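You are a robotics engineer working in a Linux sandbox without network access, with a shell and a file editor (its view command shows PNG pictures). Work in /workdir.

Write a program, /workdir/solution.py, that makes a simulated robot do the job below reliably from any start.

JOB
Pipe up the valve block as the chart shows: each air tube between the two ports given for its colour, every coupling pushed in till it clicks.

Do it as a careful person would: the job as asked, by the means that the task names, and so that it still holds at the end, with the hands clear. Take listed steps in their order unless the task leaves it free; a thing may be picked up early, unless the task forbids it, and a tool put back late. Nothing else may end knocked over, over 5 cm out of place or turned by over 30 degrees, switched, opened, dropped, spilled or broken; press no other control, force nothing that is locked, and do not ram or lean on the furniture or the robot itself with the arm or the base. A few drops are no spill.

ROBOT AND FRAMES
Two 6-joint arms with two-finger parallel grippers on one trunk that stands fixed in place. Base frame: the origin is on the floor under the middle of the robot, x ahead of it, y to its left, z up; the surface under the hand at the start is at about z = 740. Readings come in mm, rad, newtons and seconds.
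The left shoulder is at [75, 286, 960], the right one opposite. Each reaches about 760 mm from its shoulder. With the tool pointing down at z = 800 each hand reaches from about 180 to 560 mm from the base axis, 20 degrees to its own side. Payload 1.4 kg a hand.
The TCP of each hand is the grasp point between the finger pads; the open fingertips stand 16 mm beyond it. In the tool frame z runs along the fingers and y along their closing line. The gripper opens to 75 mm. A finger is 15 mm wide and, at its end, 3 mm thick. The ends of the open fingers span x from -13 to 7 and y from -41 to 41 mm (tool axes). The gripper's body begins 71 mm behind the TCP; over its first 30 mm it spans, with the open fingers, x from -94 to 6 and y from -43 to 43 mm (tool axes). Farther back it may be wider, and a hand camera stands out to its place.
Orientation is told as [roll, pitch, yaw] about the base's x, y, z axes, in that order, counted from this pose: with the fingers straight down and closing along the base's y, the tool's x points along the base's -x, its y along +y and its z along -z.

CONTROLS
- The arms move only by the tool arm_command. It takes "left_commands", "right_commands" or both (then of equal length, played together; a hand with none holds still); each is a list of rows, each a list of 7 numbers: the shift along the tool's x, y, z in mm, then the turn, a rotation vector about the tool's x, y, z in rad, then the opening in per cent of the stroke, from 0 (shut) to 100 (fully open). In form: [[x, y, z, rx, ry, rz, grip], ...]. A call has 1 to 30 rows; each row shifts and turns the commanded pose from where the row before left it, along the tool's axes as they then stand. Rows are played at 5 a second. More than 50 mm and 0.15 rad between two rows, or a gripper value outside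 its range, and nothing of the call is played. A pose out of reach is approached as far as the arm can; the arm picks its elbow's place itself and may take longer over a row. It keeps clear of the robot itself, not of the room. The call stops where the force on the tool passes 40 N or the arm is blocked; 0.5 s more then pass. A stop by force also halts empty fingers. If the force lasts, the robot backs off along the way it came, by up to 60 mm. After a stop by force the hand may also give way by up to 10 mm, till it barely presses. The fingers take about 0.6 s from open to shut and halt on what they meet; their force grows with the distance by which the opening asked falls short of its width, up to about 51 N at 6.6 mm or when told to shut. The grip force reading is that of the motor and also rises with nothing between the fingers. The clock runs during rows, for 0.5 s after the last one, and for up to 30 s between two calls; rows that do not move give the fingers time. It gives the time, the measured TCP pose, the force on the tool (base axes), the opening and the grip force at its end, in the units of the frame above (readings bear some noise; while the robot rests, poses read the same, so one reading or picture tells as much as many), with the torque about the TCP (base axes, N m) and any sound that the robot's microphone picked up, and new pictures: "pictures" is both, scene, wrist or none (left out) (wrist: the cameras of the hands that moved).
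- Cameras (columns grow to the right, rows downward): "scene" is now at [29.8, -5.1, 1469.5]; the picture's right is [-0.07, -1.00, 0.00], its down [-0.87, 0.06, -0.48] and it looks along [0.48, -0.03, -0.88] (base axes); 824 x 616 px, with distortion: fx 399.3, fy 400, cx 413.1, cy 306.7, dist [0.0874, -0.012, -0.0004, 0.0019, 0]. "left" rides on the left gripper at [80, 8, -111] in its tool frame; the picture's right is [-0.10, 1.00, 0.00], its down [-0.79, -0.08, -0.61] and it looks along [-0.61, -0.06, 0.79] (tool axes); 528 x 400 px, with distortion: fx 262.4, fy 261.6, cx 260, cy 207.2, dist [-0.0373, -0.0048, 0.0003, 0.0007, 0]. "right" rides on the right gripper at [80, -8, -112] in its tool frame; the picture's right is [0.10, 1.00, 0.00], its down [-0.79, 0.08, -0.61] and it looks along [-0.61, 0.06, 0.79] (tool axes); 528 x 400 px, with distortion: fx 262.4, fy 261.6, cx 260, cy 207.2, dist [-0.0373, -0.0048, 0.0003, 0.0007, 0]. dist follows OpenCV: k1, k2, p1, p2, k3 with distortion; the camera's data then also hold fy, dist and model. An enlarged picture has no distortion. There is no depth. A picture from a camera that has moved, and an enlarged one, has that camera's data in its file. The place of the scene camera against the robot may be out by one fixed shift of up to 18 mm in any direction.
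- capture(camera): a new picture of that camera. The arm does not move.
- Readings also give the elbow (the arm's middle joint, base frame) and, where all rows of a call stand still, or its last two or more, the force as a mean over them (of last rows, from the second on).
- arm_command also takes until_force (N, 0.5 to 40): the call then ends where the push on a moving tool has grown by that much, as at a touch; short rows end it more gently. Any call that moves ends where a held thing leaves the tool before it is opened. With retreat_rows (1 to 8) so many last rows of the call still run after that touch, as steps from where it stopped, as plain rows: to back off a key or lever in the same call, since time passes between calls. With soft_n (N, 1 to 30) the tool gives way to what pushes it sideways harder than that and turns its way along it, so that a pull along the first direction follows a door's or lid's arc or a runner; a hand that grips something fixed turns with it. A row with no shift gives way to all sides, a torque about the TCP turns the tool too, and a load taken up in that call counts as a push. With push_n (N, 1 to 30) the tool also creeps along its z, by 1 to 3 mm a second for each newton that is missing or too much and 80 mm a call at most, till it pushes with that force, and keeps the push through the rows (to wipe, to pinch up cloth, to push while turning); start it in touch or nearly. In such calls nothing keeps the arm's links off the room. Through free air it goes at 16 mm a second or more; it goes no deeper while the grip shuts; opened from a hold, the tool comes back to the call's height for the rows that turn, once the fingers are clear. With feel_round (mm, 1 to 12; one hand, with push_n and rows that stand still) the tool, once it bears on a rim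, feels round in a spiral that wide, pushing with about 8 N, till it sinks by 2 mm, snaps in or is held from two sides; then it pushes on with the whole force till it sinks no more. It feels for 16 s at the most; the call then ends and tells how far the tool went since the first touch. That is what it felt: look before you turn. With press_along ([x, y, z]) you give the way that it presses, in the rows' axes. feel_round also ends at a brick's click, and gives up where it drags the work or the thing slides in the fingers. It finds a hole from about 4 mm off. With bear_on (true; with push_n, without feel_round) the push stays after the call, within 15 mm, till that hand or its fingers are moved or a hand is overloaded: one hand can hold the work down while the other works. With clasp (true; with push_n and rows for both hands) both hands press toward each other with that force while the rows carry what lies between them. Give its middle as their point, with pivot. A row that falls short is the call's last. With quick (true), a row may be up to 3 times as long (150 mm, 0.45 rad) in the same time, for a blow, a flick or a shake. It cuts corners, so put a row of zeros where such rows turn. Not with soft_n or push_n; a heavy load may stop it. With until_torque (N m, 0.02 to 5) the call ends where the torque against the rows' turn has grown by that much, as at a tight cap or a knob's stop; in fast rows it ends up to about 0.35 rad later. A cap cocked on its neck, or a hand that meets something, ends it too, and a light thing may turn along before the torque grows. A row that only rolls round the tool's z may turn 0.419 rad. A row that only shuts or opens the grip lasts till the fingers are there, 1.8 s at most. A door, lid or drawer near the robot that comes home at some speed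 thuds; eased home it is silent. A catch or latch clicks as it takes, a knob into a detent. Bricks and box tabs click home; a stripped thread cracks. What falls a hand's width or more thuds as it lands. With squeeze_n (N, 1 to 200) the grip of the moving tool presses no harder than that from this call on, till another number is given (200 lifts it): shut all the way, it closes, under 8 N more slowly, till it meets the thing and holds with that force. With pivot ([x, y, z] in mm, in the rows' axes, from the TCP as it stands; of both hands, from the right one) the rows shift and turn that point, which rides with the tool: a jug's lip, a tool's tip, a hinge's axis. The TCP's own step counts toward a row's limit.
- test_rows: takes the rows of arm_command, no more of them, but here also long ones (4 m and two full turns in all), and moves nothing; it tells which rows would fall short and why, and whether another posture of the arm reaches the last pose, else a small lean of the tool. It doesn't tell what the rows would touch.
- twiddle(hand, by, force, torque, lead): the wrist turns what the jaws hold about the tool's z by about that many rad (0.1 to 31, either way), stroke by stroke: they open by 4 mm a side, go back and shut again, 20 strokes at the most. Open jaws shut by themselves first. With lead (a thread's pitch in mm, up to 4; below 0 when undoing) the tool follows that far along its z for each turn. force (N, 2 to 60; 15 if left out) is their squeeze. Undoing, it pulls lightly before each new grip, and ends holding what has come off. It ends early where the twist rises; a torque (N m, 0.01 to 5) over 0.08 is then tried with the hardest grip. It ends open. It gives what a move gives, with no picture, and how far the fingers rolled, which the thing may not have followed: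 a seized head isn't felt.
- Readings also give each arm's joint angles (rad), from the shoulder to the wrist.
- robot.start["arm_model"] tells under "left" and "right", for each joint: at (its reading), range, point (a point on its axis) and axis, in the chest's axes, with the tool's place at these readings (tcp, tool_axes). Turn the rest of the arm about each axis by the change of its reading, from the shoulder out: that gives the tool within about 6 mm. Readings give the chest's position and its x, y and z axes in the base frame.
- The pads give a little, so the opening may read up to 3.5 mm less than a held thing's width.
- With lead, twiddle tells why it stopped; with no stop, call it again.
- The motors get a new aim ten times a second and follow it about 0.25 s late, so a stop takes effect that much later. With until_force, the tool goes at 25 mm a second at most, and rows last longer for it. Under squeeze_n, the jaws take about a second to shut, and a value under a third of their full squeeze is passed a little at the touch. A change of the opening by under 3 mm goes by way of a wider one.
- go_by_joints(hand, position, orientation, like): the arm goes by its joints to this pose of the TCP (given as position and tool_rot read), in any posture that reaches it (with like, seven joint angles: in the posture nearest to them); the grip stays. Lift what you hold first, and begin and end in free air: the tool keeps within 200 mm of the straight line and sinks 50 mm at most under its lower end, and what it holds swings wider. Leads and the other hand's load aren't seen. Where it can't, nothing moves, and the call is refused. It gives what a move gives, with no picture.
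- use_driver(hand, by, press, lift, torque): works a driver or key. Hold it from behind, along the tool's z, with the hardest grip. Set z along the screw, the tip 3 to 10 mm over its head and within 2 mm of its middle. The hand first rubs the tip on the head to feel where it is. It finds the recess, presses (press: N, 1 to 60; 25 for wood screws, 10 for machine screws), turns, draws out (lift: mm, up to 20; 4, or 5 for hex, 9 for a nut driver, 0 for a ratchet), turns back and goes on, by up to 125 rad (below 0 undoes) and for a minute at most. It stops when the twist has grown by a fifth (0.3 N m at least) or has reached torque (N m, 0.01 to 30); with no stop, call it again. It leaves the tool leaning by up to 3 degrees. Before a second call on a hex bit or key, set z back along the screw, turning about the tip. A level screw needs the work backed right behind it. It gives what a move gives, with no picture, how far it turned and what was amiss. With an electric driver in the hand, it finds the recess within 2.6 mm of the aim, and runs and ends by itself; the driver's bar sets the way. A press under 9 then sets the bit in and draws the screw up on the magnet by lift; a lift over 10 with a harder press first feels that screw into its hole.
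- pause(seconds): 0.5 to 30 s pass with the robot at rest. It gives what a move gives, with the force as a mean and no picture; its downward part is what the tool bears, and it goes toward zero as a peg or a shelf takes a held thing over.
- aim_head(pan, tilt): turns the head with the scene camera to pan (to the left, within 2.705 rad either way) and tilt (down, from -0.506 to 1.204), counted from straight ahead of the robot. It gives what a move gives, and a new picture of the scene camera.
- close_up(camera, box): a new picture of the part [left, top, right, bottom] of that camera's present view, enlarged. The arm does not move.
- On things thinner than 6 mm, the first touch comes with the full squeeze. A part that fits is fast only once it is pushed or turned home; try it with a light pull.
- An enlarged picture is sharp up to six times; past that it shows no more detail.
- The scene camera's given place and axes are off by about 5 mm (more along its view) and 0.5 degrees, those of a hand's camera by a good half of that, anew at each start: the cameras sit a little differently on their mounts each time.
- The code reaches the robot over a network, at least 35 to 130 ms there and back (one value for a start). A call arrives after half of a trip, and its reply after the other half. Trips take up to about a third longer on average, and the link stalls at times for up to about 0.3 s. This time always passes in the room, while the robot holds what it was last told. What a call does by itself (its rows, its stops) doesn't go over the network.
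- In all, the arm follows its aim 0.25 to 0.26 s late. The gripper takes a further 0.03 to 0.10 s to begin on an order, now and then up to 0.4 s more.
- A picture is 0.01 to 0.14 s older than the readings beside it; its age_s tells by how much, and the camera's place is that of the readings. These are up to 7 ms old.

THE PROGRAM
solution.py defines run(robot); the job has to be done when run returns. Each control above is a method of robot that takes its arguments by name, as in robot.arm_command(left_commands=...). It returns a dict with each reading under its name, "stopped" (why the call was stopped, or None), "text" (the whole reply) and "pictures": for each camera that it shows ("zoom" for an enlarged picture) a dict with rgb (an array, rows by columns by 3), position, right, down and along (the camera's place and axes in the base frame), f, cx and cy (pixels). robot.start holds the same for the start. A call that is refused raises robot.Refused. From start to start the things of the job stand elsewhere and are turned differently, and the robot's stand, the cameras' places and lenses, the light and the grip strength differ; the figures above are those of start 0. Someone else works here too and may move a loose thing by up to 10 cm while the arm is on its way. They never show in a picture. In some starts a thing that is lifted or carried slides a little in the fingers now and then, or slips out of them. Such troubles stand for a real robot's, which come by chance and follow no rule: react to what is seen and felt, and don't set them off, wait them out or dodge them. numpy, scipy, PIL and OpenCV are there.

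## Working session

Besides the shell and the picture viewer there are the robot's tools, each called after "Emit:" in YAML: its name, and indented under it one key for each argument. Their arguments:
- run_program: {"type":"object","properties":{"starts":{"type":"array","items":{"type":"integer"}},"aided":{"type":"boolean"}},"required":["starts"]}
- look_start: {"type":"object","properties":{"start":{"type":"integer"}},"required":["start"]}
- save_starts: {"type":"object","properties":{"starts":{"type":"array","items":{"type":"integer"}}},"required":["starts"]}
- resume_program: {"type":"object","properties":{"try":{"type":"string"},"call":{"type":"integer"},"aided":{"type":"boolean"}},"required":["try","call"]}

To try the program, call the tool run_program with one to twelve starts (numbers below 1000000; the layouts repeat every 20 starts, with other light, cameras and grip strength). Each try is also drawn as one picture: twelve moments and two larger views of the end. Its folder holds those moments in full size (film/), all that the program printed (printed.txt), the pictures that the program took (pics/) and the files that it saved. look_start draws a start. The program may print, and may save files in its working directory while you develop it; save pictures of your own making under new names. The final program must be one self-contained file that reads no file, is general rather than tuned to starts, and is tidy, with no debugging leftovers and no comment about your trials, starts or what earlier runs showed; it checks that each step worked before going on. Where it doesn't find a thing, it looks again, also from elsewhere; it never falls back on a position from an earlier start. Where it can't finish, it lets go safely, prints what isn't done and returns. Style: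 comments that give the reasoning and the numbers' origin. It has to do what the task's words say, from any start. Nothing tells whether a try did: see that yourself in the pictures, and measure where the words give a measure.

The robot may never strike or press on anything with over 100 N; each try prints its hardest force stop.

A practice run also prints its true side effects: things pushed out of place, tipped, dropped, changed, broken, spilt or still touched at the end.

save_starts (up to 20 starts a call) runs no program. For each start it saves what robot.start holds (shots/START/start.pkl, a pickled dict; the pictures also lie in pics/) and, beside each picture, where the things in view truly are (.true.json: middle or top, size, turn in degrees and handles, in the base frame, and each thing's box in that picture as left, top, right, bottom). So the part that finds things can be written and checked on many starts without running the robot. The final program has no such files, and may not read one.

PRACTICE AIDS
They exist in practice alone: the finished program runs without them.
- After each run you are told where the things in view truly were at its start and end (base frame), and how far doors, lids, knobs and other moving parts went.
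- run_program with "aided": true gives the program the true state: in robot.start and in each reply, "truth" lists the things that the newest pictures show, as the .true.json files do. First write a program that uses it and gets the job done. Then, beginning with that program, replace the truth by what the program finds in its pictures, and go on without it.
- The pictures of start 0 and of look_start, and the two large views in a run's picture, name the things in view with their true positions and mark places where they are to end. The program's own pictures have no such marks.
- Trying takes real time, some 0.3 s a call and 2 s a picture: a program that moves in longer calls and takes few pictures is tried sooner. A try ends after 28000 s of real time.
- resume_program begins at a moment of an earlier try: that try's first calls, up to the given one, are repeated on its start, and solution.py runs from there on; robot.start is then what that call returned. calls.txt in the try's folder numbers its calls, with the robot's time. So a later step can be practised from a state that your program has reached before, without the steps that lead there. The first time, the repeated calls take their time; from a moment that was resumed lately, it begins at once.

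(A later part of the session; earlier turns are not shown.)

```bash
cd /workdir; cat src/3_arm.py
```

```text
# ---------------------------------------------------------------- arms

TOOL_DOWN = np.diag([-1.0, 1.0, -1.0])
STROKE = 75.0
FULL_SQUEEZE = 200
FINGERTIP = np.array([6.0, 1.7, 16.0])  # its corner in the tool frame; y counts from the pad
# A finger is a wedge whose front edge stands 47 degrees off the tool's z.  At this lean
# that edge clears the block's top edge with the coupling home, and the camera the table.
LEAN = 40 * DEG
HAND_AHEAD, _, HAND_UP = turn([0, -LEAN, 0]) @ TOOL_DOWN
# The fingertips reach this far past a coupling's axis, which leaves them 2 mm over the table.
GRIP_DEPTH = 5.0
GRIP = Axis(FINGERTIP * [1, 0, 1] + GRIP_DEPTH * HAND_UP, HAND_AHEAD)
# With the fingers upright a coupling can be taken whichever way it points, to turn it round.
UPRIGHT_GRIPS = [Axis(np.array([0, 0, FINGERTIP[2] - GRIP_DEPTH]), np.array([way, 0, 0.0]))
                 for way in (-1, 1)]
# A tube is pinched with the fingers upright and their tips on the table.
PINCH = Axis(np.array([0, 0, FINGERTIP[2] - TUBE_RADIUS]), np.array([-1.0, 0, 0]))
JOINTS = [0, 1, 3, 4, 5, 6]  # the third of the seven readings stands for no joint
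# N mm for each rad that a joint falls short of its aim, from how the arm yields to a push.
JOINT_STIFFNESS = np.array([80, 80, 80, 10, 10, 10]) * 1e3


def finger_solids(gap, margin=0.0):
    """The corners of the convex pieces of both fingers, in the tool frame."""
    # Sections as (z, front edge's x, thickness); the rear edge is straight at x = 7.
    sections = ((16 + margin, -6, 3.4), (-8, -31, 11), (-50, -76, 27), (-71, -98, 27))
    return [np.array([(x, side * y, z) for z, front, thickness in pair
                      for x in (front - margin, 7 + margin)
                      for y in (gap / 2 - margin, gap / 2 + thickness + margin)])
            for side in (-1, 1) for pair in zip(sections, sections[1:])]


def hand_points(gap):
    """Points that fill the fingers, gripper, camera and wrist, in the tool frame."""
    boxes = (((-94, 6), (-50, 50), (-71, -120)), ((10, 98), (-26, 26), (-94, -130)),
             ((-80, -8), (-38, 38), (-120, -270)))
    solids = finger_solids(gap) + [np.array([(x, y, z) for z in zs for x in xs for y in ys])
                                   for xs, ys, zs in boxes]
    blend = np.linspace([1, 0], [0, 1], 7)
    return np.vstack([np.einsum("ai,bj,ck,ijkd->abcd", blend, blend, blend,
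                                solid.reshape(2, 2, 2, 3)).reshape(-1, 3) for solid in solids])


class Chain:
    """An arm's kinematics as its readings have them."""

    def __init__(self, start, side):
        model = {key: np.array(value) for key, value in start["arm_model"][side].items()}
        chest = Pose(np.array(start["chest position"]), np.array(start["chest axes"]).T)
        self.at = model["at"][JOINTS]
        self.points = to_world(chest, model["point"][JOINTS])
        self.axes = unit(model["axis"][JOINTS] @ chest.axes.T)
        self.tool = Pose(to_world(chest, model["tcp"]),
                         turn(rotvec(chest.axes @ model["tool_axes"].T)))
        self.lowest, self.highest = model["range"][JOINTS].T + [[0.04], [-0.04]]
        # The elbow is straight at 0.24.  Near there the force, which is reckoned from the
        # motors, reads so high that it stops the arm in free air.
        self.lowest[2] = 0.58

    def forward(self, joints):
        """The tool's pose, and how it shifts and turns with each joint."""
        rotation, shift = np.eye(3), np.zeros(3)
        axes, points = [], []
        for axis, point, angle in zip(self.axes, self.points, joints - self.at):
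            axes.append(rotation @ axis)
            points.append(rotation @ point + shift)
            rotation = rotation @ turn(axis * angle)
            shift = points[-1] - rotation @ point
        pose = Pose(rotation @ self.tool.position + shift, rotation @ self.tool.axes)
        return pose, np.hstack([np.cross(axes, pose.position - points), axes]).T

    def solve(self, pose, joints=None):
        """The joint angles for a pose, elbow up and whatever their limits, or None."""
        if joints is None:
            wrist = to_world(pose, (-44, 0, -166))
            bearing = heading_of(wrist - self.points[0])
            heading = heading_of(pose.axes @ HAND_AHEAD)
            roll = (bearing - heading + np.pi) % (2 * np.pi) - np.pi
            way = self.axes[0, 2]  # the two arms count their turns in opposite ways
            joints = np.array([way * bearing, 0.5, 1.5, 0.6, np.pi / 2, way * roll])
        for _ in range(20):
            reached, slopes = self.forward(joints)
            miss = np.append(pose.position - reached.position, rotvec(pose.axes @ reached.axes.T))
            step = np.linalg.lstsq(slopes, miss, rcond=None)[0]
            joints = joints + step / max(1, np.abs(step).max() / 0.4)
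            if np.abs(step).max() < 1e-3:
                return joints
        return None


class Misreading:
    """Learns how the hand truly lies against its reading (a Kalman filter).

    The error is taken to be made of the joints' zero points, a shift of the world, a shift
    of the tool, and a rest (play and sag) that holds only near where it was last seen.
    """

    REST = np.array([2.5] * 3 + [0.8 * DEG] * 3)

    def __init__(self, chain):
        self.chain = chain
        zero_points = np.array([1.5, 2.5, 2, 4, 2.5, 3.5]) * DEG  # the wrist is misread most
        root = np.diag(np.concatenate([zero_points, [8] * 3, [5] * 3, self.REST]))
        # The fingertips are out by far less than such angles make of the arm's length, so in
        # the middle of the reach the world's shift must be making up for them.
        middle = Pose(chain.points[0] * [1, 1, 0] + [400, 0, TABLE_Z + 60], TOOL_DOWN)
        root[6:9, :6] = -chain.forward(chain.solve(middle))[1][:3] * zero_points
        self.state, self.covariance = np.zeros(18), root @ root.T
        self.last_joints = np.zeros(6)

    @property
    def zero_points(self):
        return self.state[:6]

    def true_pose(self, joints):
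        world, tool, shift, twist = self.state[6:].reshape(4, 3)
        pose = self.chain.forward(joints + self.zero_points)[0]
        return Pose(to_world(pose, tool) + world + shift, turn(twist) @ pose.axes)

    def readings_at(self, pose):
        """The joint readings at which the hand truly has a pose, or None."""
        world, tool, shift, twist = self.state[6:].reshape(4, 3)
        axes = turn(-twist) @ pose.axes
        joints = self.chain.solve(Pose(pose.position - axes @ tool - world - shift, axes))
        return None if joints is None else joints - self.zero_points

    def learn(self, joints, sightings):
        """sightings: (point in the tool frame, the same in the world, covariance)."""
        keep = np.exp(-np.linalg.norm(joints - self.last_joints) / 0.8)
        fade = np.append(np.ones(12), np.full(6, keep))
        covariance = self.covariance * np.outer(fade, fade)
        covariance[12:, 12:] += np.diag((1.02 - keep ** 2) * self.REST ** 2)
        prior, prior_weight = self.state * fade, np.linalg.inv(covariance)
        for _ in range(4):  # the turns are too large for one linear step
            pose = self.true_pose(joints)
            shifts = np.vstack([np.hstack([np.eye(3), pose.axes]), np.zeros((3, 6))])
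            slopes = self.chain.forward(joints + self.zero_points)[1]
            effects = np.hstack([slopes, shifts, np.eye(6)])
            weight, pull = prior_weight.copy(), prior_weight @ (prior - self.state)
            for seen, known, noise in sightings:
                moves = effects[:3] + np.cross(effects[3:].T, pose.axes @ seen).T
                weight += moves.T @ np.linalg.solve(noise, moves)
                pull += moves.T @ np.linalg.solve(noise, known - to_world(pose, seen))
            self.state = self.state + np.linalg.solve(weight, pull)
        self.covariance, self.last_joints = np.linalg.inv(weight), joints


class Arm:
    """An arm with its hand and camera.  Its goals tell where the held coupling is to be."""

    def __init__(self, robot, side):
        self.robot, self.side = robot, side
        self.outward = 1 if side == "left" else -1
        self.chain = Chain(robot.start, side)
        self.shoulder = self.chain.points[0]
        self.misreading = Misreading(self.chain)
        self.take_readings(robot.start)
        self.aim = self.read  # the commanded pose, from which rows count
        self.lag = np.zeros(6)  # how far friction and weight keep the joints from their aim
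        self.opening, self.squeeze = STROKE, FULL_SQUEEZE
        self.clicked = False  # set whenever a click is heard
        self.held = GRIP  # in the tool frame
        self.camera = Camera(robot, side)
        eye = camera_pose(self.camera.first_picture)
        self.mount = Pose(to_local(self.read, eye.position), self.read.axes.T @ eye.axes)

    def take_readings(self, reply):
        rotation = Rotation.from_euler("xyz", reply[f"{self.side}_tool_rot"]).as_matrix()
        self.read = Pose(np.array(reply[f"{self.side}_position"]), rotation @ TOOL_DOWN)
        # The pose is read more finely than the angles, so these are worked back from it.
        rough = np.array(reply[f"{self.side}_joint angles"])[JOINTS]
        fine = self.chain.solve(self.read, rough)
        self.joints = rough if fine is None else fine
        self.gap = reply[f"{self.side}_finger_gap"]

    @property
    def holding(self):
        return self.opening == 0 and self.gap > 0.7  # empty, they shut to within 0.4 mm

    @property
    def pose(self):
        return self.misreading.true_pose(self.joints)

    @property
    def place(self):
        """The goal at which the hand now stands."""
        pose = self.pose
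        return axis_of(to_world(pose, self.held.point),
                       pose.axes @ frame_along(self.held.ahead, HAND_UP))

    def pose_for(self, goal):
        axes = frame_of(goal) @ frame_along(self.held.ahead, HAND_UP).T
        return Pose(goal.point - axes @ self.held.point, axes)

    def joints_for(self, goal, spare=0.0):
        """The readings at which the hand is truly at a goal; None if it is out of reach."""
        joints = self.misreading.readings_at(self.pose_for(goal))
        if joints is None:
            return None
        # The controller keeps the readings within their range, the stops the true angles.
        angles = np.array([joints, joints + self.misreading.zero_points])
        room = np.minimum(angles - self.chain.lowest, self.chain.highest - angles)
        # Near full stretch the elbow turns much for a little reach.
        return joints if (room >= spare * np.array([1, 1, 2, 1, 1, 1])).all() else None

    def reaches(self, *goals):
        """Whether goals are in reach with enough to spare for corrections."""
        return all(self.joints_for(goal, 0.08) is not None for goal in goals)

    def tilted(self, goal, angle):
        """A goal with the wrist swung toward the shoulder, which gains reach and height."""
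        hinge = unit(np.cross(goal.point - self.shoulder, UP))
        return axis_of(goal.point, turn(angle * hinge) @ frame_of(goal))

    def within_reach(self, goal):
        """A goal in free air, tilted and if need be drawn toward the shoulder to be reached."""
        easy = self.shoulder + [330, 0, 0]
        for share, angle in product(np.arange(0, 1.01, 0.1), (0, 14, -14, 28, -28, 42)):
            point = goal.point + share * (easy - goal.point) * [1, 1, 0]
            other = self.tilted(goal._replace(point=point), angle * DEG)
            if self.reaches(other):
                return other
        raise Setback(f"out of the {self.side} arm's reach")

    def play(self, postures):
        """Aim at one posture in each row."""
        rows = []
        for joints in postures:
            pose = self.chain.forward(joints)[0]
            shift, twist = pose.position - self.aim.position, rotvec(self.aim.axes.T @ pose.axes)
            parts = 1 + int(max(np.linalg.norm(shift) / 49, np.linalg.norm(twist) / 0.147))
            for part in range(parts):
                step = shift @ self.aim.axes @ turn(twist * part / parts)
                rows.append(np.append(step, twist) / parts)
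            self.aim = pose
        self.send(rows)

    def send(self, steps):
        rows = [[*step.tolist(), 100 * self.opening / STROKE] for step in steps]
        for first in range(0, len(rows), 30):
            reply = self.robot.arm_command(squeeze_n=self.squeeze,
                                           **{f"{self.side}_commands": rows[first:first + 30]})
            self.take_readings(reply)
            self.clicked |= any(word in str(reply.get("heard")) for word in ("snap", "click"))
            if reply["stopped"]:
                self.aim = self.read  # a stop takes the command back to where the hand is
                raise Setback(f"the {self.side} arm stopped: {reply['stopped']}")

    def posture(self, goal):
        joints = self.joints_for(goal)
        if joints is None:
            raise Setback(f"out of the {self.side} arm's reach")
        return joints

    def aimed_posture(self):
        joints = self.chain.solve(self.aim, self.joints)
        return self.joints if joints is None else joints

    def move(self, *goals, speed=150.0):
        self.sweep([self.posture(goal) + self.lag for goal in goals], speed)

    def sweep(self, postures, speed):
        """Go through postures, easing in and out; speed is the mean, in mm/s."""
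        postures = np.array([self.aimed_posture(), *postures])
        # A turn counts by how far it swings the camera, 140 mm from the fingers.
        legs = [np.linalg.norm(self.chain.forward((a + b) / 2)[1] @ (b - a) * np.repeat([1, 140], 3))
                for a, b in zip(postures, postures[1:])]
        run = np.append(0, np.cumsum(legs))
        count = 1 + int(run[-1] / speed * 5)
        eased = run[-1] * (1 - np.cos(np.pi * np.arange(1, count + 1) / count)) / 2
        self.play(np.column_stack([np.interp(eased, run, angles) for angles in postures.T]))

    def settle(self, goal, tolerance, ahead=0.0, speed=60.0):
        """Go to a goal and make up for friction till a point so far ahead is on it."""
        self.move(goal, speed=speed)
        joints, lag = self.posture(goal), self.lag
        for gain in np.linspace(0.75, 0.5, 14):
            miss = shifted(goal, ahead).point - shifted(self.place, ahead).point
            miss = np.linalg.norm(miss @ frame_along(goal.ahead) * [0.5, 1, 1])
            if miss < tolerance:
                return
            # The limit keeps the push light should the hand be lying on something.
            self.lag = np.clip(self.lag + gain * (joints - self.joints), lag - 0.06, lag + 0.06)
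            self.play([joints + self.lag])
        if miss > tolerance + 4:
            self.lag = lag
            raise Setback(f"something is in the {self.side} hand's way")

    def creep(self, goals):
        """Go on by short steps, making up for friction after each, till something is met.

        A joint that has to reverse sticks at first, which throws the fingers 5 mm off.  As
        long as the hand keeps advancing, corrections only speed a joint up or slow it down.
        """
        for count, goal in enumerate(goals):
            joints = self.posture(goal)
            self.play([joints + self.lag])
            if count > 2 and (goal.point - self.place.point) @ goal.ahead > 2.5:
                return
            self.lag = self.lag + 0.5 * (joints - self.joints)

    def set_opening(self, opening, squeeze=FULL_SQUEEZE, rows=3):
        self.opening, self.squeeze = opening, squeeze
        self.send(np.zeros((rows, 6)))

    def touch_down(self, goal):
        """Sink past a goal till the fingertips rest on the table; tells how high that seems.

        The force reading is too coarse for this; what tells is that the hand stays behind
        its aim.  The 5 to 10 mm by which it then does so press with under 5 N.
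        """
        self.move(shifted(goal, up=15), speed=60)
        in_free_air = self.read.position[2] - self.aim.position[2]
        for up in range(10, -40, -5):
            self.move(shifted(goal, up=up), speed=25)
            if self.read.position[2] - self.aim.position[2] > in_free_air + 5:
                return to_world(self.pose, np.vstack(finger_solids(self.gap)))[:, 2].min()
        raise Setback(f"the {self.side} hand does not meet the table")

    def bear_down(self, depth):
        aim = Pose(self.aim.position - depth * UP, self.aim.axes)
        self.aim, step = aim, -depth * UP @ aim.axes
        self.send([np.append(step, np.zeros(3))])

    def press(self, goal, forces):
        """Push along a goal's axis with one force in each row.

        The wrist is much softer than the arm, so aiming straight past the port would cock
        the coupling.  Each joint is aimed past by just what its share of the push needs.
        """
        joints = self.posture(goal)
        lever = goal.point - self.pose_for(goal).position
        torques = np.append(goal.ahead, np.cross(lever, goal.ahead)) @ self.chain.forward(joints)[1]
        self.play([joints + self.lag + force * torques / JOINT_STIFFNESS for force in forces])

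    def look(self, points, margin):
        """A close-up, and a map of what the fingers hide in it."""
        pose = self.pose
        eye = Pose(to_world(pose, self.mount.position), pose.axes @ self.mount.axes)
        view = self.camera.look(eye, points, margin)
        return view, view.cover(to_world(pose, solid) for solid in finger_solids(self.gap, 0.3))

    def learn(self, view, pairs, along=4.0, across=0.25):
        """Correct the hand's pose by points of a view: (where seen, where it is known to be)."""
        pose = self.pose
        sightings = [(to_local(pose, seen), known, spread(unit(seen - view.origin), along, across))
                     for seen, known in pairs]
        self.misreading.learn(self.joints, sightings)

    def fingertips(self):
        half = self.gap / 2 + FINGERTIP[1]
        return np.array([(FINGERTIP[0], side * half, FINGERTIP[2]) for side in (-1, 1)])

    def locate_camera(self, views):
        """Find the camera's place on the hand by the fingertips; tells whether that worked.

        The views differ only in what is behind the fingers, which are dark in all of them.
        """
        view = views[-1]
        view.origin, view.axes = self.mount
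        dark = np.max([each.value for each in views], axis=0) < 0.58
        dark = cv2.morphologyEx(dark.astype(np.uint8), cv2.MORPH_OPEN, np.ones((5, 5)))
        _, labels, stats, _ = cv2.connectedComponentsWithStats(dark)
        tips, found = self.fingertips(), []
        scale = view.scale(tips[0])
        pixels = np.argwhere(dark & (stats[labels, cv2.CC_STAT_AREA] > 40 * scale ** 2))[:, ::-1]
        for tip in tips:
            near = pixels[np.linalg.norm(pixels - view.project(tip), axis=1) < 12 * scale]
            if not len(near):
                return False
            out = near @ unit(view.project(tip * [1, 0, 1] + [1, 0, 0]) - view.project(tip * [1, 0, 1]))
            found.append(near[out > out.max() - 0.25 * scale].mean(axis=0))
        fit = least_squares(lambda shift: (view.project(tips - shift) - found).ravel() / scale,
                            np.zeros(3))
        if np.abs(fit.fun).max() > 0.8 or np.linalg.norm(fit.x) > 11:
            return False
        self.mount = Pose(self.mount.position + fit.x, self.mount.axes)
        return True
```

```bash
cd /workdir; sed -n 1,360p src/4_job.py
```

```text
# ---------------------------------------------------------------- the bench

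# What a look tells of one tube: its loose couplings, its points on the table, and a search
# tree of the other tubes' points.
Tube = namedtuple("Tube", "colour couplings points clutter")


class Bench:
    """What the head camera has found out, and which ports are plugged."""

    def __init__(self, robot):
        self.robot, self.camera = robot, Camera(robot, "scene")
        self.eye, self.eye_error = None, np.zeros(3)
        self.block = self.chart = None
        self.wanted = {}  # colour: its two ports
        self.plugged = set()

    def aim_head(self, pan, tilt):
        self.robot.aim_head(pan=pan, tilt=tilt)
        self.eye = camera_pose(self.robot.capture(camera="scene")["pictures"]["scene"])

    def look(self, points, margin):
        eye = Pose(self.eye.position + self.eye_error, self.eye.axes)
        return self.camera.look(eye, np.array(points, float), margin)

    def find_fixtures(self):
        """Find the block and read the chart, with the head turned elsewhere if need be."""
        across = np.array([0, 320.0, 0])
        for pan, tilt, x in ((0, 1.0, 510), (0.15, 0.95, 430), (-0.15, 0.9, 600), (0, 0.85, 510)):
            self.aim_head(pan, tilt)
            near = np.array([x, 0, PORT_Z])
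            view = self.look([near - across, near + across], 0)
            row = find_port_row(view, near, unit(across), 10)
            if not row:
                continue
            middle, heading = place_row(view, row, near, 1)
            # The camera's place is least sure along its view; the row's height settles that.
            lift = (PORT_Z - middle[2]) * UP
            self.eye_error += lift
            self.block = Fixture(middle + lift, heading, BLOCK_BOXES)
            near = self.block.world((260, 0, 140))  # the chart stands behind the block
            view = self.look([near - across, near + across], 70)
            row = find_chart_row(view, near)
            self.wanted = read_chart(view, row) if row else {}
            if self.wanted:
                self.chart = Fixture(*place_row(view, row, near, CHART_SCALE), CHART_BOXES)
                return
        raise Setback("the block or its chart was not found")

    def free_ports(self, colour):
        return [port for port in self.wanted[colour] if port not in self.plugged]

    def tether(self, colour):
        """Where a tube leaves its plugged coupling; None while both ends are loose."""
        for port in self.plugged.intersection(self.wanted[colour]):
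            return self.block.port(port) - PLUG_LENGTH * self.block.inward
        return None

    def beside_block(self, *boxes):
        return Fixture(self.block.middle, heading_of(self.block.inward), boxes)

    def obstacles(self):
        plugs = self.beside_block(*(((-PLUG_LENGTH, left - 8, -8), (0, left + 8, 8))
                                    for left in PORT_LEFT[list(self.plugged)]))
        return [self.block, self.chart, plugs]

    def clearance(self, points):
        room = [self.beside_block(WALL_BOX), Fixture(np.zeros(3), 0, [ROBOT_BOX])]
        return min(fixture.clearance(points) for fixture in self.obstacles() + room)

    def halves(self):
        """The bench's two halves as (low corner, high corner), and some air in front of them."""
        middle = self.block.middle[1]
        return [((BENCH_X[0] - 20, y), (BENCH_X[1], y + BENCH_HALF_WIDTH - 10))
                for y in (middle - BENCH_HALF_WIDTH + 10, middle)]

    def head_views(self):
        return [(self.look([(x, y, TABLE_Z) for x, y in product(*zip(low, high))], 0), 0, low, high)
                for low, high in self.halves()]

    def survey(self, colour, views):
        """Find a tube in views, each as (view, what the fingers hide, low corner, high corner)."""
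        found, own, clutter = [], [], [np.zeros((1, 3))]
        for view, fingers, low, high in views:
            hidden = np.maximum(fingers, view.cover(
                corners for fixture in self.obstacles() for corners in fixture.corners()))
            for other in HUES:
                points = tube_points(view, other, low, high, hidden)
                (own if other == colour else clutter).append(points)
            headings = np.arange(0, 360, 10) * DEG
            for score, spot in spot_couplings(view, colour, low, high, headings, hidden, 3):
                coupling, share = fit_coupling(view, colour, spot, (3, 3, 0.3, 0.02, 0.2))
                if score > 0.42:
                    found.append((score + share, coupling))
        # Dark things round the bench can pass for a black coupling, but not near its other end.
        couplings = [coupling for _, coupling in best_apart(found)
                     if coupling.point[0] > BENCH_X[0] and abs(self.block.local(coupling.point)[1]) < 540]
        ends = [self.tether(colour), *(coupling.point for coupling in couplings)]
        end = next((end for end in ends if end is not None), None)
        couplings = [each for each in couplings if np.linalg.norm(each.point - end) < TUBE_LENGTH + 40]
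        return Tube(colour, couplings[:len(self.free_ports(colour))], np.vstack(own),
                    cKDTree(np.vstack(clutter)))

    def check_plugs(self):
        """Strike off the plugged ports in front of which their tube's colour is not seen."""
        view = self.look(self.block.port([0, 11]), 50)
        patch = np.mgrid[-28:-12, -4:5, 0:1].reshape(3, 1, -1).T
        for colour, ports in self.wanted.items():
            for port in ports:
                pixels = view.project(self.block.port(port) + patch @ self.block.frame.T)
                if sample(view.likeness(colour), pixels).mean() < 0.15:
                    self.plugged.discard(port)


# ---------------------------------------------------------------- planning

TRAVEL_Z = TABLE_Z + 160  # the fingertips pass over the block's knobs
HOVER = 60.0  # twice what the arm's height can be misread by
# 6 mm to spare on either side of a coupling, and still clear of one in the next port.
APPROACH_GAP = 26.0
ROLLS = np.array([0, 7, -7, 14, -14, 21, -21, 28, -28]) * DEG
HANGING_COUPLING = 35.0  # its 44 mm, less what the tube's bend takes up
UNFIT = 1000.0  # the cost from which a way is taken only for want of another

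Plugging = namedtuple("Plugging", "arm grip held port")
Turning = namedtuple("Turning", "arm grip held rest")
Carrying = namedtuple("Carrying", "arm grip held rising laying")


def cheapest(options):
    return min(options, key=lambda option: option[0])[1] if options else None


class Planner:
    """Chooses a tube's next step.  Costs are in mm of leeway given up."""

    def __init__(self, bench, arms):
        self.bench, self.block, self.arms = bench, bench.block, arms
        self.misses = []  # places where a hand has come up empty

    def misses_at(self, points):
        return sum(np.linalg.norm(points - miss, axis=-1) < 14 for miss in self.misses)

    def can_take(self, arm, goal):
        goals = goal, shifted(goal, up=HOVER)
        return arm.reaches(*goals) and all(
            self.bench.clearance(to_world(arm.pose_for(each), hand_points(APPROACH_GAP))) > 6
            for each in goals)

    def grip(self, arm, coupling):
        """The least rolled goal at which an arm can take a coupling, or None."""
        arm.held = GRIP
        grips = (coupling._replace(roll=roll) for roll in ROLLS)
        return next((grip for grip in grips if self.can_take(arm, grip)), None)

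    def pinch(self, arm, axis):
        """The most upright goal at which an arm can take a tube, or None."""
        arm.held = PINCH
        heading = heading_of(axis.ahead)
        # Tilted sideways, the upper fingertip would pass over the tube.  It is better to
        # stand askew to the tube, which the closing fingers then turn their way.
        to_radial = angle_between(axis.ahead, axis.point - arm.shoulder)
        for tilt in np.arange(0, 43, 7) * DEG:  # any more brings the camera to the table
            for skew in np.arange(0, 41, 10) * DEG:
                ahead = level(heading + np.clip(to_radial, -skew, skew))
                pinch = arm.tilted(Axis(axis.point, ahead), tilt)
                if abs(pinch.roll) < 7 * DEG:
                    break
            pinch = pinch._replace(roll=0.0)
            if self.can_take(arm, pinch):
                # The hand keeps its tilt, so that the tube's two ends hang down equally far.
                arm.held = Axis(PINCH.point, level(heading_of(pinch.ahead)) @ arm.pose_for(pinch).axes)
                return Axis(pinch.point, level(heading_of(pinch.ahead)))
        return None

    def mouth(self, arm, port):
        """The goal with the pin's tip at a port's mouth, or None if it is out of reach."""
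        for roll in ROLLS[:5]:
            mouth = shifted(Axis(self.block.port(port), self.block.inward, roll), -PIN_TIP)
            if arm.reaches(shifted(mouth, 15), shifted(mouth, -45, 55)):
                return mouth
        return None

    def bed(self, tube):
        """A free place in front of a tube's ports for its loose ends, or the middle between them."""
        lefts = PORT_LEFT[self.bench.free_ports(tube.colour)]
        # Slanting inward, the tube's bend comes to lie away from the tubes already plugged.
        ahead = turn(-np.sign(PORT_LEFT[self.bench.wanted[tube.colour]].mean()) * 25 * DEG * UP)
        frame = ahead @ self.block.frame
        depth, aside = np.mgrid[75:126:10, -150:151:10].reshape(2, -1)
        beds = self.block.world(np.column_stack([-depth, lefts.mean() + aside,
                                                 np.full(len(depth), LYING_Z - PORT_Z)]))
        # A tube's two ends hang 54 mm apart.
        ends = product((-15, 15), (-27, 27) if len(lefts) == 2 else (0,), (0,))
        room = np.min([tube.clutter.query(beds + frame @ end)[0] for end in ends], axis=0)
        cost = np.maximum(40 - room, 0) ** 2 / 10 + 0.1 * np.abs(aside) + 0.3 * (depth - 75)
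        tether = self.bench.tether(tube.colour)
        if tether is not None:
            cost += np.maximum(np.abs(np.abs((beds - tether) @ self.block.left) - 110) - 60, 0)
        return Axis(beds[cost.argmin()], frame[:, 0])

    def other_end_cost(self, tube, coupling, port):
        """How badly the tube's other end will lie once this one is in a port."""
        others = [other for other in tube.couplings if other is not coupling]
        if not others:
            return UNFIT
        depth, left, _ = self.block.local(others[0].point)
        aside = left - PORT_LEFT[port]
        # That end swings round to point away from the port, and a hand still has to take it
        # from behind.
        cost = UNFIT * (others[0].ahead @ self.block.inward < 0.6 or not -135 < depth < -35
                        or abs(aside) > 270)
        # It should lie toward its own port, and the tube should not be drawn across it.
        cost += 200 * (aside * (PORT_LEFT[self.bench.wanted[tube.colour]] - PORT_LEFT[port]).sum() < 0)
        cost += 100 * (aside * (left - self.block.local(coupling.point)[1]) < 0)
        return cost + 2 * max(70 - abs(aside), 0) + 0.1 * abs(PORT_LEFT[port])

    def plugging(self, tube, choosy):
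        """The best way to plug one of a tube's ends as it lies, or None."""
        ports = self.bench.free_ports(tube.colour)
        options = []
        for port, coupling, arm in product(ports, tube.couplings, self.arms):
            grip = self.grip(arm, coupling)
            mouth = grip and self.mouth(arm, port)
            if not mouth:
                continue
            room = tube.clutter.query(coupling.point)[0]
            cost = (3 * max(25 - room, 0) + 0.05 * np.linalg.norm(coupling.point - arm.shoulder)
                    + 2 * (abs(grip.roll) + abs(mouth.roll)) / DEG
                    + UNFIT / 2 * self.misses_at(coupling.point))
            if len(ports) == 2:
                cost += self.other_end_cost(tube, coupling, port)
            if cost < UNFIT or (not choosy and self.misses_at(coupling.point) < 3):
                options.append((cost, Plugging(arm, grip, GRIP, port)))
        return cheapest(options)

    def turning(self, tube):
        """The best way to set an end down where a hand can take it from behind, or None."""
        bed, options = self.bed(tube), []
        for coupling, arm, held in product(tube.couplings, self.arms, UPRIGHT_GRIPS):
            arm.held = held
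            if self.misses_at(coupling.point) > 2 or not self.can_take(arm, coupling):
                continue
            for angle in np.arange(-60, 61, 15) * DEG:
                rest = shifted(Axis(bed.point, turn(angle * UP) @ self.block.inward), -15)
                if self.can_take(arm, rest):
                    # Turned the long way round, the tube would get a curl.
                    twist = abs(arm.posture(rest)[5] - arm.posture(coupling)[5])
                    options.append((2 * abs(angle) + twist, Turning(arm, coupling, held, rest)))
        return cheapest(options)

    def carrying(self, tube, choosy):
        """The best way to take a tube by the hose and bring its ends to their bed, or None."""
        tether = self.bench.tether(tube.colour)
        if not len(tube.points) or (tether is None and not tube.couplings):
            return None
        if tube.couplings:
            lengths = np.min([lengths_along(tube.points, shifted(coupling, BODY[-1][0]).point)
                              for coupling in tube.couplings], axis=0)
        else:
            root = tube.points[np.linalg.norm(tube.points - tether, axis=1).argmin()]
            lengths = TUBE_LENGTH - lengths_along(tube.points, root)
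        # A tethered tube is taken near its loose end.  A loose one is taken by its middle, or
        # else its longer end would land first and fold back.
        best, leeway = (60, 130) if tether is not None else (TUBE_LENGTH / 2, 45 if choosy else 130)
        costs = (np.abs(lengths - best) + 3 * np.maximum(16 - tube.clutter.query(tube.points)[0], 0)
                 + 20 * (self.misses_at(tube.points) // 2)
                 + UNFIT * (tube.points[:, 0] < BENCH_X[0] + 18))
        while costs.min() < leeway:
            index = costs.argmin()
            costs[np.linalg.norm(tube.points - tube.points[index], axis=1) < 7] = np.inf
            axis = tube_axis(tube.points, lengths, index)
            for arm, way in product(sorted(self.arms, key=lambda arm: -arm.outward * axis.point[1]),
                                    (1, -1) if axis.ahead[0] > 0 else (-1, 1)):
                pinch = self.pinch(arm, Axis(axis.point, way * axis.ahead))
                path = pinch and self.path(arm, tube, pinch, way, lengths[index])
                if path:
                    return Carrying(arm, pinch, arm.held, *path)
        return None

    def hanging(self, tube, pinch, way, length, bed):
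        """How far the pins will hang under the fingers, and the ways of laying them down.

        Each way is the side (1: left) to which the hand heads, and the heading from the
        fingers to the pins.  way: 1 if the hand heads along the tube toward its loose end.
        """
        tether, heading = self.bench.tether(tube.colour), heading_of(bed.ahead)
        if tether is not None:  # turned the other way, the tube would get a curl
            side = way * np.copysign(1, (bed.point - tether) @ self.block.left)
            return max(length, 20) + HANGING_COUPLING, [(side, heading)]
        ahead = sum(coupling.ahead for coupling in tube.couplings)
        if np.linalg.norm(ahead) < 2 * np.cos(15 * DEG):
            longer = max(length, TUBE_LENGTH - length)
            return longer + HANGING_COUPLING, [(1, heading), (-1, heading)]
        # With its ends side by side the tube lies in its own shape, to which it will spring
        # back.  Some are bent, so that the couplings point aside; turned over, to the other.
        chord = np.mean([shifted(end, PIN_TIP).point for end in tube.couplings], axis=0) - pinch.point
        side, bend = np.sign(angle_between(chord, pinch.ahead)), angle_between(chord, ahead)
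        return np.linalg.norm(chord) + 12, [(side, heading - bend), (-side, heading + bend)]

    def path(self, arm, tube, pinch, way, length):
        """Goals that lift a pinched tube, and goals that lay it down; None if out of reach.

        The hand draws back as it comes down, so that the couplings trail and point ahead.
        """
        tether, bed = self.bench.tether(tube.colour), self.bed(tube)
        hang, ways = self.hanging(tube, pinch, way, length, bed)

        def aloft(point, height, ahead):
            point = np.append(point[:2], TABLE_Z + height)
            if tether is not None:
                slack = 0.85 * (TUBE_LENGTH - length)
                point = tether + (point - tether) * min(slack / np.linalg.norm(point - tether), 1)
            return Axis(point, ahead)

        height = hang + 80  # the pins pass over the plugged tubes
        rising = [aloft(pinch.point, height, pinch.ahead)] if tether is None else []
        depth, left, _ = self.block.local(pinch.point)
        if depth > -70 and abs(left) > PORT_LEFT[0]:  # the ends have to go round the block's corner
            corner = self.block.world((-70, np.sign(left) * np.clip(abs(left), 300, 400), 0))
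            rising.append(aloft(corner, height, pinch.ahead))
        tips = shifted(bed, PIN_TIP).point
        # The tube has to lie aslant enough for its bend to stay 30 mm from the bench's edge.
        least = np.arccos(min((tips[0] - BENCH_X[0] - 30) / hang, 1))
        for (side, heading), dip in product(ways, (0, 0.2, 0.4)):  # a dip rights a tilted hand
            chord = level(heading if abs(heading) > least else np.copysign(least, bed.ahead[1]))
            across = unit(side * np.cross(UP, chord) - dip * UP)
            laying = [aloft(tips - hang * np.cos(angle) * chord, hang * np.sin(angle), across)
                      for angle in (75 * DEG, 55 * DEG, 35 * DEG, np.arcsin(28 / hang))]
            if arm.reaches(*laying[1:]):
                return ([*rising, aloft(tips + 10 * chord, height, across)],
                        [aloft(tips, hang + 15, across), *laying])
        return None


# ---------------------------------------------------------------- the job

HELD_GAP = (10.0, 15.5)  # a body of 14 mm, less what the pads give


class Job:
    def __init__(self, robot):
        self.arms = [Arm(robot, "left"), Arm(robot, "right")]
        self.bench = Bench(robot)
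        self.block = self.planner = None
        self.moves = Counter()  # how often each tube has been moved since it was last plugged

    # ------------------------------------------------------------ getting ready

    @staticmethod
    def parking(arm):
        """High over the bench's front corner: out of the head camera's way, and off the wall."""
        return Axis(np.array([290.0, 410 * arm.outward, 1010]), turn([0, LEAN / 2, 0])[:, 0])

    @staticmethod
    def overhead(arm, goal):
        return arm.within_reach(shifted(goal, up=max(TRAVEL_Z - goal.point[2], 0)))
```

```bash
cd /workdir; sed -n 360,700p src/4_job.py
```

```text
    def calibrate(self, arm):
        """Find the camera's place on the hand, then the hand's errors by the row of ports."""
        parking, views = self.parking(arm), []
        for step in range(7):
            arm.move(parking._replace(point=parking.point + step * np.array([10, -45 * arm.outward, 0])))
            views.append(arm.look(to_world(arm.pose, arm.fingertips()), 14)[0])
            if len(views) >= 3 and arm.locate_camera(views):
                break
        else:
            raise Setback(f"the {arm.side} camera does not see its fingers")
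        learnt = 0
        for left, heading in ((10, 0), (170, -25), (40, 20), (-20, 0), (110, 0), (30, 0), (120, -15)):
            left, heading = left * arm.outward, heading * arm.outward * DEG
            arm.move(Axis(self.block.world((-105, left, 125)), turn(heading * UP) @ self.block.inward))
            near = self.block.world((0, left + 235 * np.tan(heading), 0))
            half = (190 if learnt else 270) * self.block.left
            view, _ = arm.look([near - half, near + half], 0)
            # At first the error may pass the ports' spacing, so nearly all have to be seen.
            row = find_port_row(view, near, self.block.left, 7 if learnt else 10)
            if not row:
                continue
            ports = self.block.port(list(row))
            distances = np.linalg.norm(ports - view.origin, axis=1, keepdims=True)
            seen = view.origin + view.rays(np.array(list(row.values()))) * distances
            if not learnt or np.abs((seen - ports) @ self.block.left).max() < 25:
                arm.learn(view, zip(seen, ports), along=50.0, across=0.8)
                learnt += 1
            if learnt == 3:
                return
        if not learnt:
            raise Setback(f"the {arm.side} camera does not find the ports")

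    def hand_views(self):
        """Views of the bench from the hands, for what the head cannot make out."""
        views = []
        for arm in self.arms:
            arm.held = PINCH
            for y in self.block.middle[1] + arm.outward * np.array([390, 130]):
                low, high = (BENCH_X[0] - 20, y - 130), (BENCH_X[1] - 100, y + 130)
                arm.move(arm.within_reach(Axis(np.array([360, y, 990]), level(0))))
                views.append((*arm.look([(*low, TABLE_Z), (*high, TABLE_Z)], 60), low, high))
            self.withdraw(arm)
        return views

    # ------------------------------------------------------------ moving a tube

    def sight_tube(self, arm, tube, point, shift, window):
        """Refine, within a window, how far a tube lies from where the head saw it."""
        view, fingers = arm.look(point + shift, window + 45)
        view.origin = view.origin - shift
        half = window + 35
        seen = tube_points(view, tube.colour, point[:2] - half, point[:2] + half, fingers)
        more, share = tube_shift(seen, tube.points, window) if len(seen) > 15 else (0, 0)
        if share < 0.4:
            raise Setback("the tube is not where it was seen")
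        return shift + more

    def pinch_tube(self, tube, plan):
        arm, pinch = plan.arm, plan.grip
        arm.held, arm.opening = plan.held, APPROACH_GAP
        # From back along the fingers the camera has the spot in view however they are tilted.
        fingers = arm.pose_for(pinch).axes[:, 2]
        arm.move(arm.within_reach(shifted(pinch, by=fingers * (TRAVEL_Z - TABLE_Z) / fingers[2])),
                 speed=200)
        shift = np.zeros(3)
        for window in (36, 18):
            shift = self.sight_tube(arm, tube, pinch.point, shift, window)
            sight = pinch.point + shift - to_world(arm.pose, arm.mount.position)
            arm.settle(shifted(pinch, up=35, by=shift), 2.0, speed=100)
            # What the height was misjudged by has misplaced the tube along the line of sight.
            misjudged = arm.touch_down(shifted(pinch, by=shift)) - TABLE_Z - shift[2]
            shift += misjudged * sight / sight[2]
            if window == 36:
                arm.move(shifted(arm.place, up=20), shifted(pinch, up=55, by=shift), speed=100)
        arm.set_opening(8.0, rows=1)
        arm.bear_down(6)  # if the hand is a little rolled, only one of the open tips was down
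        # Shutting at speed would drive the thin fingertips into the tube, which then clings
        # to them.  Under 8 N they shut slowly.
        arm.set_opening(0.0, squeeze=7, rows=7)
        arm.set_opening(0.0, squeeze=12)

    def carry(self, tube, plan):
        """Lift a tube by the hose and lay it in front of its ports."""
        arm = plan.arm
        self.pinch_tube(tube, plan)
        for goals in ([shifted(arm.place, up=35)], plan.rising, plan.laying):
            if not arm.holding:
                raise Setback("the tube is not in the fingers")
            arm.move(*map(arm.within_reach, goals), speed=90)
        arm.set_opening(APPROACH_GAP)

    # ------------------------------------------------------------ taking a coupling

    def sight_coupling(self, arm, colour, guess, window):
        """Find a lying coupling with the hand's camera, within a window (mm) of a guess."""
        view, fingers = arm.look(guess.point, window + 16)
        headings = heading_of(guess.ahead) + np.arange(-24, 25, 6) * DEG
        spots = spot_couplings(view, colour, guess.point[:2] - window, guess.point[:2] + window,
                               headings, fingers, 2)
        fits = [fit_coupling(view, colour, start, (8, 3, 5, 6 * DEG, 10 * DEG), fingers)
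                for start in (guess, *(spot._replace(roll=guess.roll) for _, spot in spots))]
        coupling, share = max(
            fits, key=lambda fit: fit[1] - np.linalg.norm(fit[0].point - guess.point) / 200)
        if share < 0.5:
            raise Setback("the coupling is not where it was seen")
        return coupling

    def pick(self, arm, colour, grip, held):
        arm.held, arm.opening = held, APPROACH_GAP
        arm.move(self.overhead(arm, grip), shifted(grip, up=HOVER), speed=200)
        grip = self.sight_coupling(arm, colour, grip, 28)
        arm.settle(shifted(grip, up=20), 2.0)
        grip = self.sight_coupling(arm, colour, grip, 8)
        # Rolled, the lower of the open fingers would meet the table first.
        short = max((APPROACH_GAP / 2 + 2) * abs(np.sin(grip.roll)) - 1.5, 0)
        arm.settle(shifted(grip, up=short + 3), 1.0)
        arm.move(shifted(grip, up=short))
        for _ in range(3):  # on so short a way friction may hold the arm back altogether
            if arm.place.point[2] > grip.point[2] + short + 0.8:
                arm.bear_down(2)
        arm.set_opening(0.0)
        self.check_hold(arm)
        arm.move(shifted(grip, up=25), shifted(grip, up=HOVER), speed=80)
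        self.check_hold(arm)
        depth = self.block.local(grip.point)[0]
        if depth > -45:  # from beside the block, come round its corner
            arm.move(arm.within_reach(shifted(grip, up=90, by=-(depth + 75) * self.block.inward)),
                     speed=90)

    @staticmethod
    def lower(arm, rest):
        """Bring what the hand holds down to a place on the table."""
        heights = max(arm.place.point[2] - rest.point[2], HOVER), 35, 3
        arm.move(*(arm.within_reach(shifted(rest, up=up)) for up in heights), speed=80)

    @staticmethod
    def check_hold(arm):
        if not HELD_GAP[0] < arm.gap < HELD_GAP[1]:
            raise Setback("the coupling is not in the fingers")

    def measure_hold(self, arm):
        """See how the coupling sits.  The pads keep it centred, but it may slide between them."""
        self.check_hold(arm)
        pose = arm.pose
        usual = Axis(to_world(pose, GRIP.point), pose.axes @ GRIP.ahead)
        seen, score = fit_held_coupling(arm.look(usual.point, 18)[0], usual, pose.axes @ HAND_UP)
        held = Axis(to_local(pose, seen.point), seen.ahead @ pose.axes)
        # A true fit scores about 0.7, a false one 0.3.  With the nose far up, the hand would
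        # have to stand so upright that the fingers meet the block's top edge.
        if score < 0.44 or held.ahead @ HAND_UP > np.sin(10 * DEG):
            raise Setback("the coupling sits badly in the fingers")
        arm.held = held

    # ------------------------------------------------------------ plugging

    def sight_ports(self, arm, port, reach):
        """Correct the hand's pose by the free ports within reach (mm) of one, if any is seen."""
        ports = self.block.port([other for other in range(12) if other not in self.bench.plugged
                                 and abs(PORT_LEFT[other] - PORT_LEFT[port]) <= reach])
        held = arm.place
        view, fingers = arm.look([held.point, *ports], 18)
        shell = held.point + 1.05 * rings(SLEEVE + BODY) @ frame_along(held.ahead).T
        fits = fit_ports(view, ports, self.block.frame, np.maximum(fingers, view.cover([shell])))
        pairs = [(seen, known) for known, (seen, share) in zip(ports, fits) if share > 0.25]
        if pairs:
            arm.learn(view, pairs)
        return bool(pairs)

    def line_up(self, arm, port, mouth):
        """Bring the pin to a port's mouth; tells whether the port was seen on the way."""
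        # From above the row shows under the fingers; from in front the port between them.
        arm.move(shifted(mouth, -45, 55), speed=90)
        self.check_hold(arm)
        self.sight_ports(arm, port, 90)
        arm.move(shifted(mouth, -45, 10), speed=90)
        seen = False
        for ahead, up in ((-32, -1), (-21, -4)):
            arm.settle(shifted(mouth, ahead, up), 2.0, PIN_TIP)
            self.measure_hold(arm)
            seen |= self.sight_ports(arm, port, 50)
        if seen:
            arm.creep([shifted(mouth, -15, -2), *(shifted(mouth, ahead) for ahead in (-10, -6, -3, 0, 3))])
        return seen

    @staticmethod
    def push_home(arm, mouth, force):
        """Push the coupling in; tells whether it has clicked and then stood a light pull."""
        home = shifted(mouth, PIN_TIP - SLEEVE[0][0])
        try:
            arm.press(shifted(mouth, 4), (1, 2, 4, 6))
            # The latch takes about 20 N.  A push that lingers there counts as a blocked arm.
            arm.press(home, [*np.arange(force, 7, -4)[::-1], *np.arange(force, 0, -5), 0])
            if arm.clicked:
                seated = arm.place.point
                arm.press(home, (-2, -4, -6, -6))
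                # Held fast, the hand gives 3 to 6 mm; free, it comes back by 15 or more.
                arm.clicked = (seated - arm.place.point) @ mouth.ahead < 9
            if arm.clicked:
                arm.press(home, (-3, 0))
        except Setback as setback:  # a stop must not make the hand tear out a latched coupling
            print(f"pushing: {setback}")
        return arm.clicked

    def draw_back(self, arm, mouth):
        """Draw back from a port after a push without a click; tells whether the pin came out.

        A pin that went in askew jams in the seal.  Let go, it rights itself in the port.
        """
        arm.move(shifted(mouth, -25), speed=40)
        depth = (arm.place.point - mouth.point) @ mouth.ahead
        if depth < -8:
            return True
        arm.move(shifted(mouth, depth), speed=40)
        arm.set_opening(APPROACH_GAP)
        arm.held = GRIP
        arm.settle(shifted(mouth, depth), 1.5)
        arm.set_opening(0.0)
        self.measure_hold(arm)
        return False

    def plug(self, arm, port):
        self.measure_hold(arm)
        mouth = self.planner.mouth(arm, port)
        if not mouth:
            raise Setback(f"port {PORT_NAMES[port]} is out of reach")
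        arm.clicked, free = False, True
        for force in (22, 25, 28):
            if free and not self.line_up(arm, port, mouth):
                continue
            if self.push_home(arm, mouth, force):
                self.bench.plugged.add(port)
                return
            free = self.draw_back(arm, mouth)
        raise Setback(f"the coupling did not click into port {PORT_NAMES[port]}")

    # ------------------------------------------------------------ letting go

    def put_down(self, tube, plan):
        """Lay what the fingers still hold on the tube's bed."""
        arm = plan.arm
        arm.held = plan.held
        point = shifted(self.planner.bed(tube), -90 if isinstance(plan, Carrying) else -10).point
        try:
            if arm.place.point[2] > LYING_Z + 15:
                self.lower(arm, Axis(point, level(heading_of(arm.place.ahead))))
        except Setback as setback:
            print(f"putting down: {setback}")

    def withdraw(self, arm):
        """Let go, rise clear and park."""
        for attempt in range(4):
            try:
                if arm.opening < APPROACH_GAP:
                    arm.set_opening(APPROACH_GAP)
                if attempt >= 2:  # the shoulder alone lifts the hand out of any posture
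                    arm.sweep([arm.joints - [0, 0.2, 0, 0, 0, 0]], 60)
                elif arm.place.point[2] < TRAVEL_Z:
                    arm.move(shifted(arm.place, -5, 30), speed=60)
                arm.held = GRIP
                clear = [] if attempt >= 2 else [self.overhead(arm, shifted(arm.place, -10))]
                arm.move(*clear, self.parking(arm), speed=220 / (1 + attempt))
                return
            except Setback as setback:
                print(f"withdrawing: {setback}")

    # ------------------------------------------------------------ the whole

    def choose(self, tube):
        """The next step for a tube, or None.  The surest kinds of step come first."""
        planner, moves = self.planner, self.moves[tube.colour]
        if self.bench.tether(tube.colour) is None:
            plan = planner.plugging(tube, True) or (moves < 4 and planner.carrying(tube, True))
        else:  # where turning has not helped, hanging free lets the end untwist
            plan = (planner.plugging(tube, True) or (moves % 2 == 0 and planner.turning(tube))
                    or planner.carrying(tube, True))
        return (plan or planner.plugging(tube, False) or planner.turning(tube)
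                or planner.carrying(tube, False))

    def advance(self, colour):
        """Look at a tube and do the next thing that it needs."""
        tube = self.bench.survey(colour, self.bench.head_views())
        plan = self.choose(tube)
        if not plan:
            tube = self.bench.survey(colour, self.hand_views())
            plan = self.choose(tube)
        if not plan:
            raise Setback("no loose end is seen that a hand can take")
        self.moves[colour] += 1
        try:
            if isinstance(plan, Plugging):
                self.pick(plan.arm, colour, plan.grip, plan.held)
                self.plug(plan.arm, plan.port)
                print(f"{colour}: clicked into port {PORT_NAMES[plan.port]}")
                self.moves[colour] = 0
            elif isinstance(plan, Turning):
                self.pick(plan.arm, colour, plan.grip, plan.held)
                self.lower(plan.arm, plan.rest)
            else:
                self.carry(tube, plan)
        except Setback as setback:
            print(f"{colour}: {setback}")
            self.planner.misses.append(plan.grip.point)
            if plan.arm.holding:
                self.put_down(tube, plan)
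        self.withdraw(plan.arm)

    def work(self):
        for arm in self.arms:
            self.withdraw(arm)
        self.bench.find_fixtures()
        self.block, self.planner = self.bench.block, Planner(self.bench, self.arms)
        for arm in self.arms:
            self.calibrate(arm)
            self.withdraw(arm)
        wanted = self.bench.wanted
        # From the middle outward, so that there is always free table on a tube's outer side.
        order = sorted(wanted, key=lambda colour: np.abs(PORT_LEFT[wanted[colour]]).max())
        for _ in range(2):
            for colour in order:
                try:
                    for _ in range(6):
                        if self.bench.free_ports(colour):
                            self.advance(colour)
                except Setback as setback:
                    print(f"{colour}: {setback}")
            self.bench.check_plugs()
            if len(self.bench.plugged) == 12:
                return


def run(robot):
    job = Job(robot)
    try:
        job.work()
    except Setback as setback:
        print(f"Not done: {setback}.")
    for colour in job.bench.wanted:
        for port in job.bench.free_ports(colour):
            print(f"Not done: the {colour} tube is not in port {PORT_NAMES[port]}.")
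```

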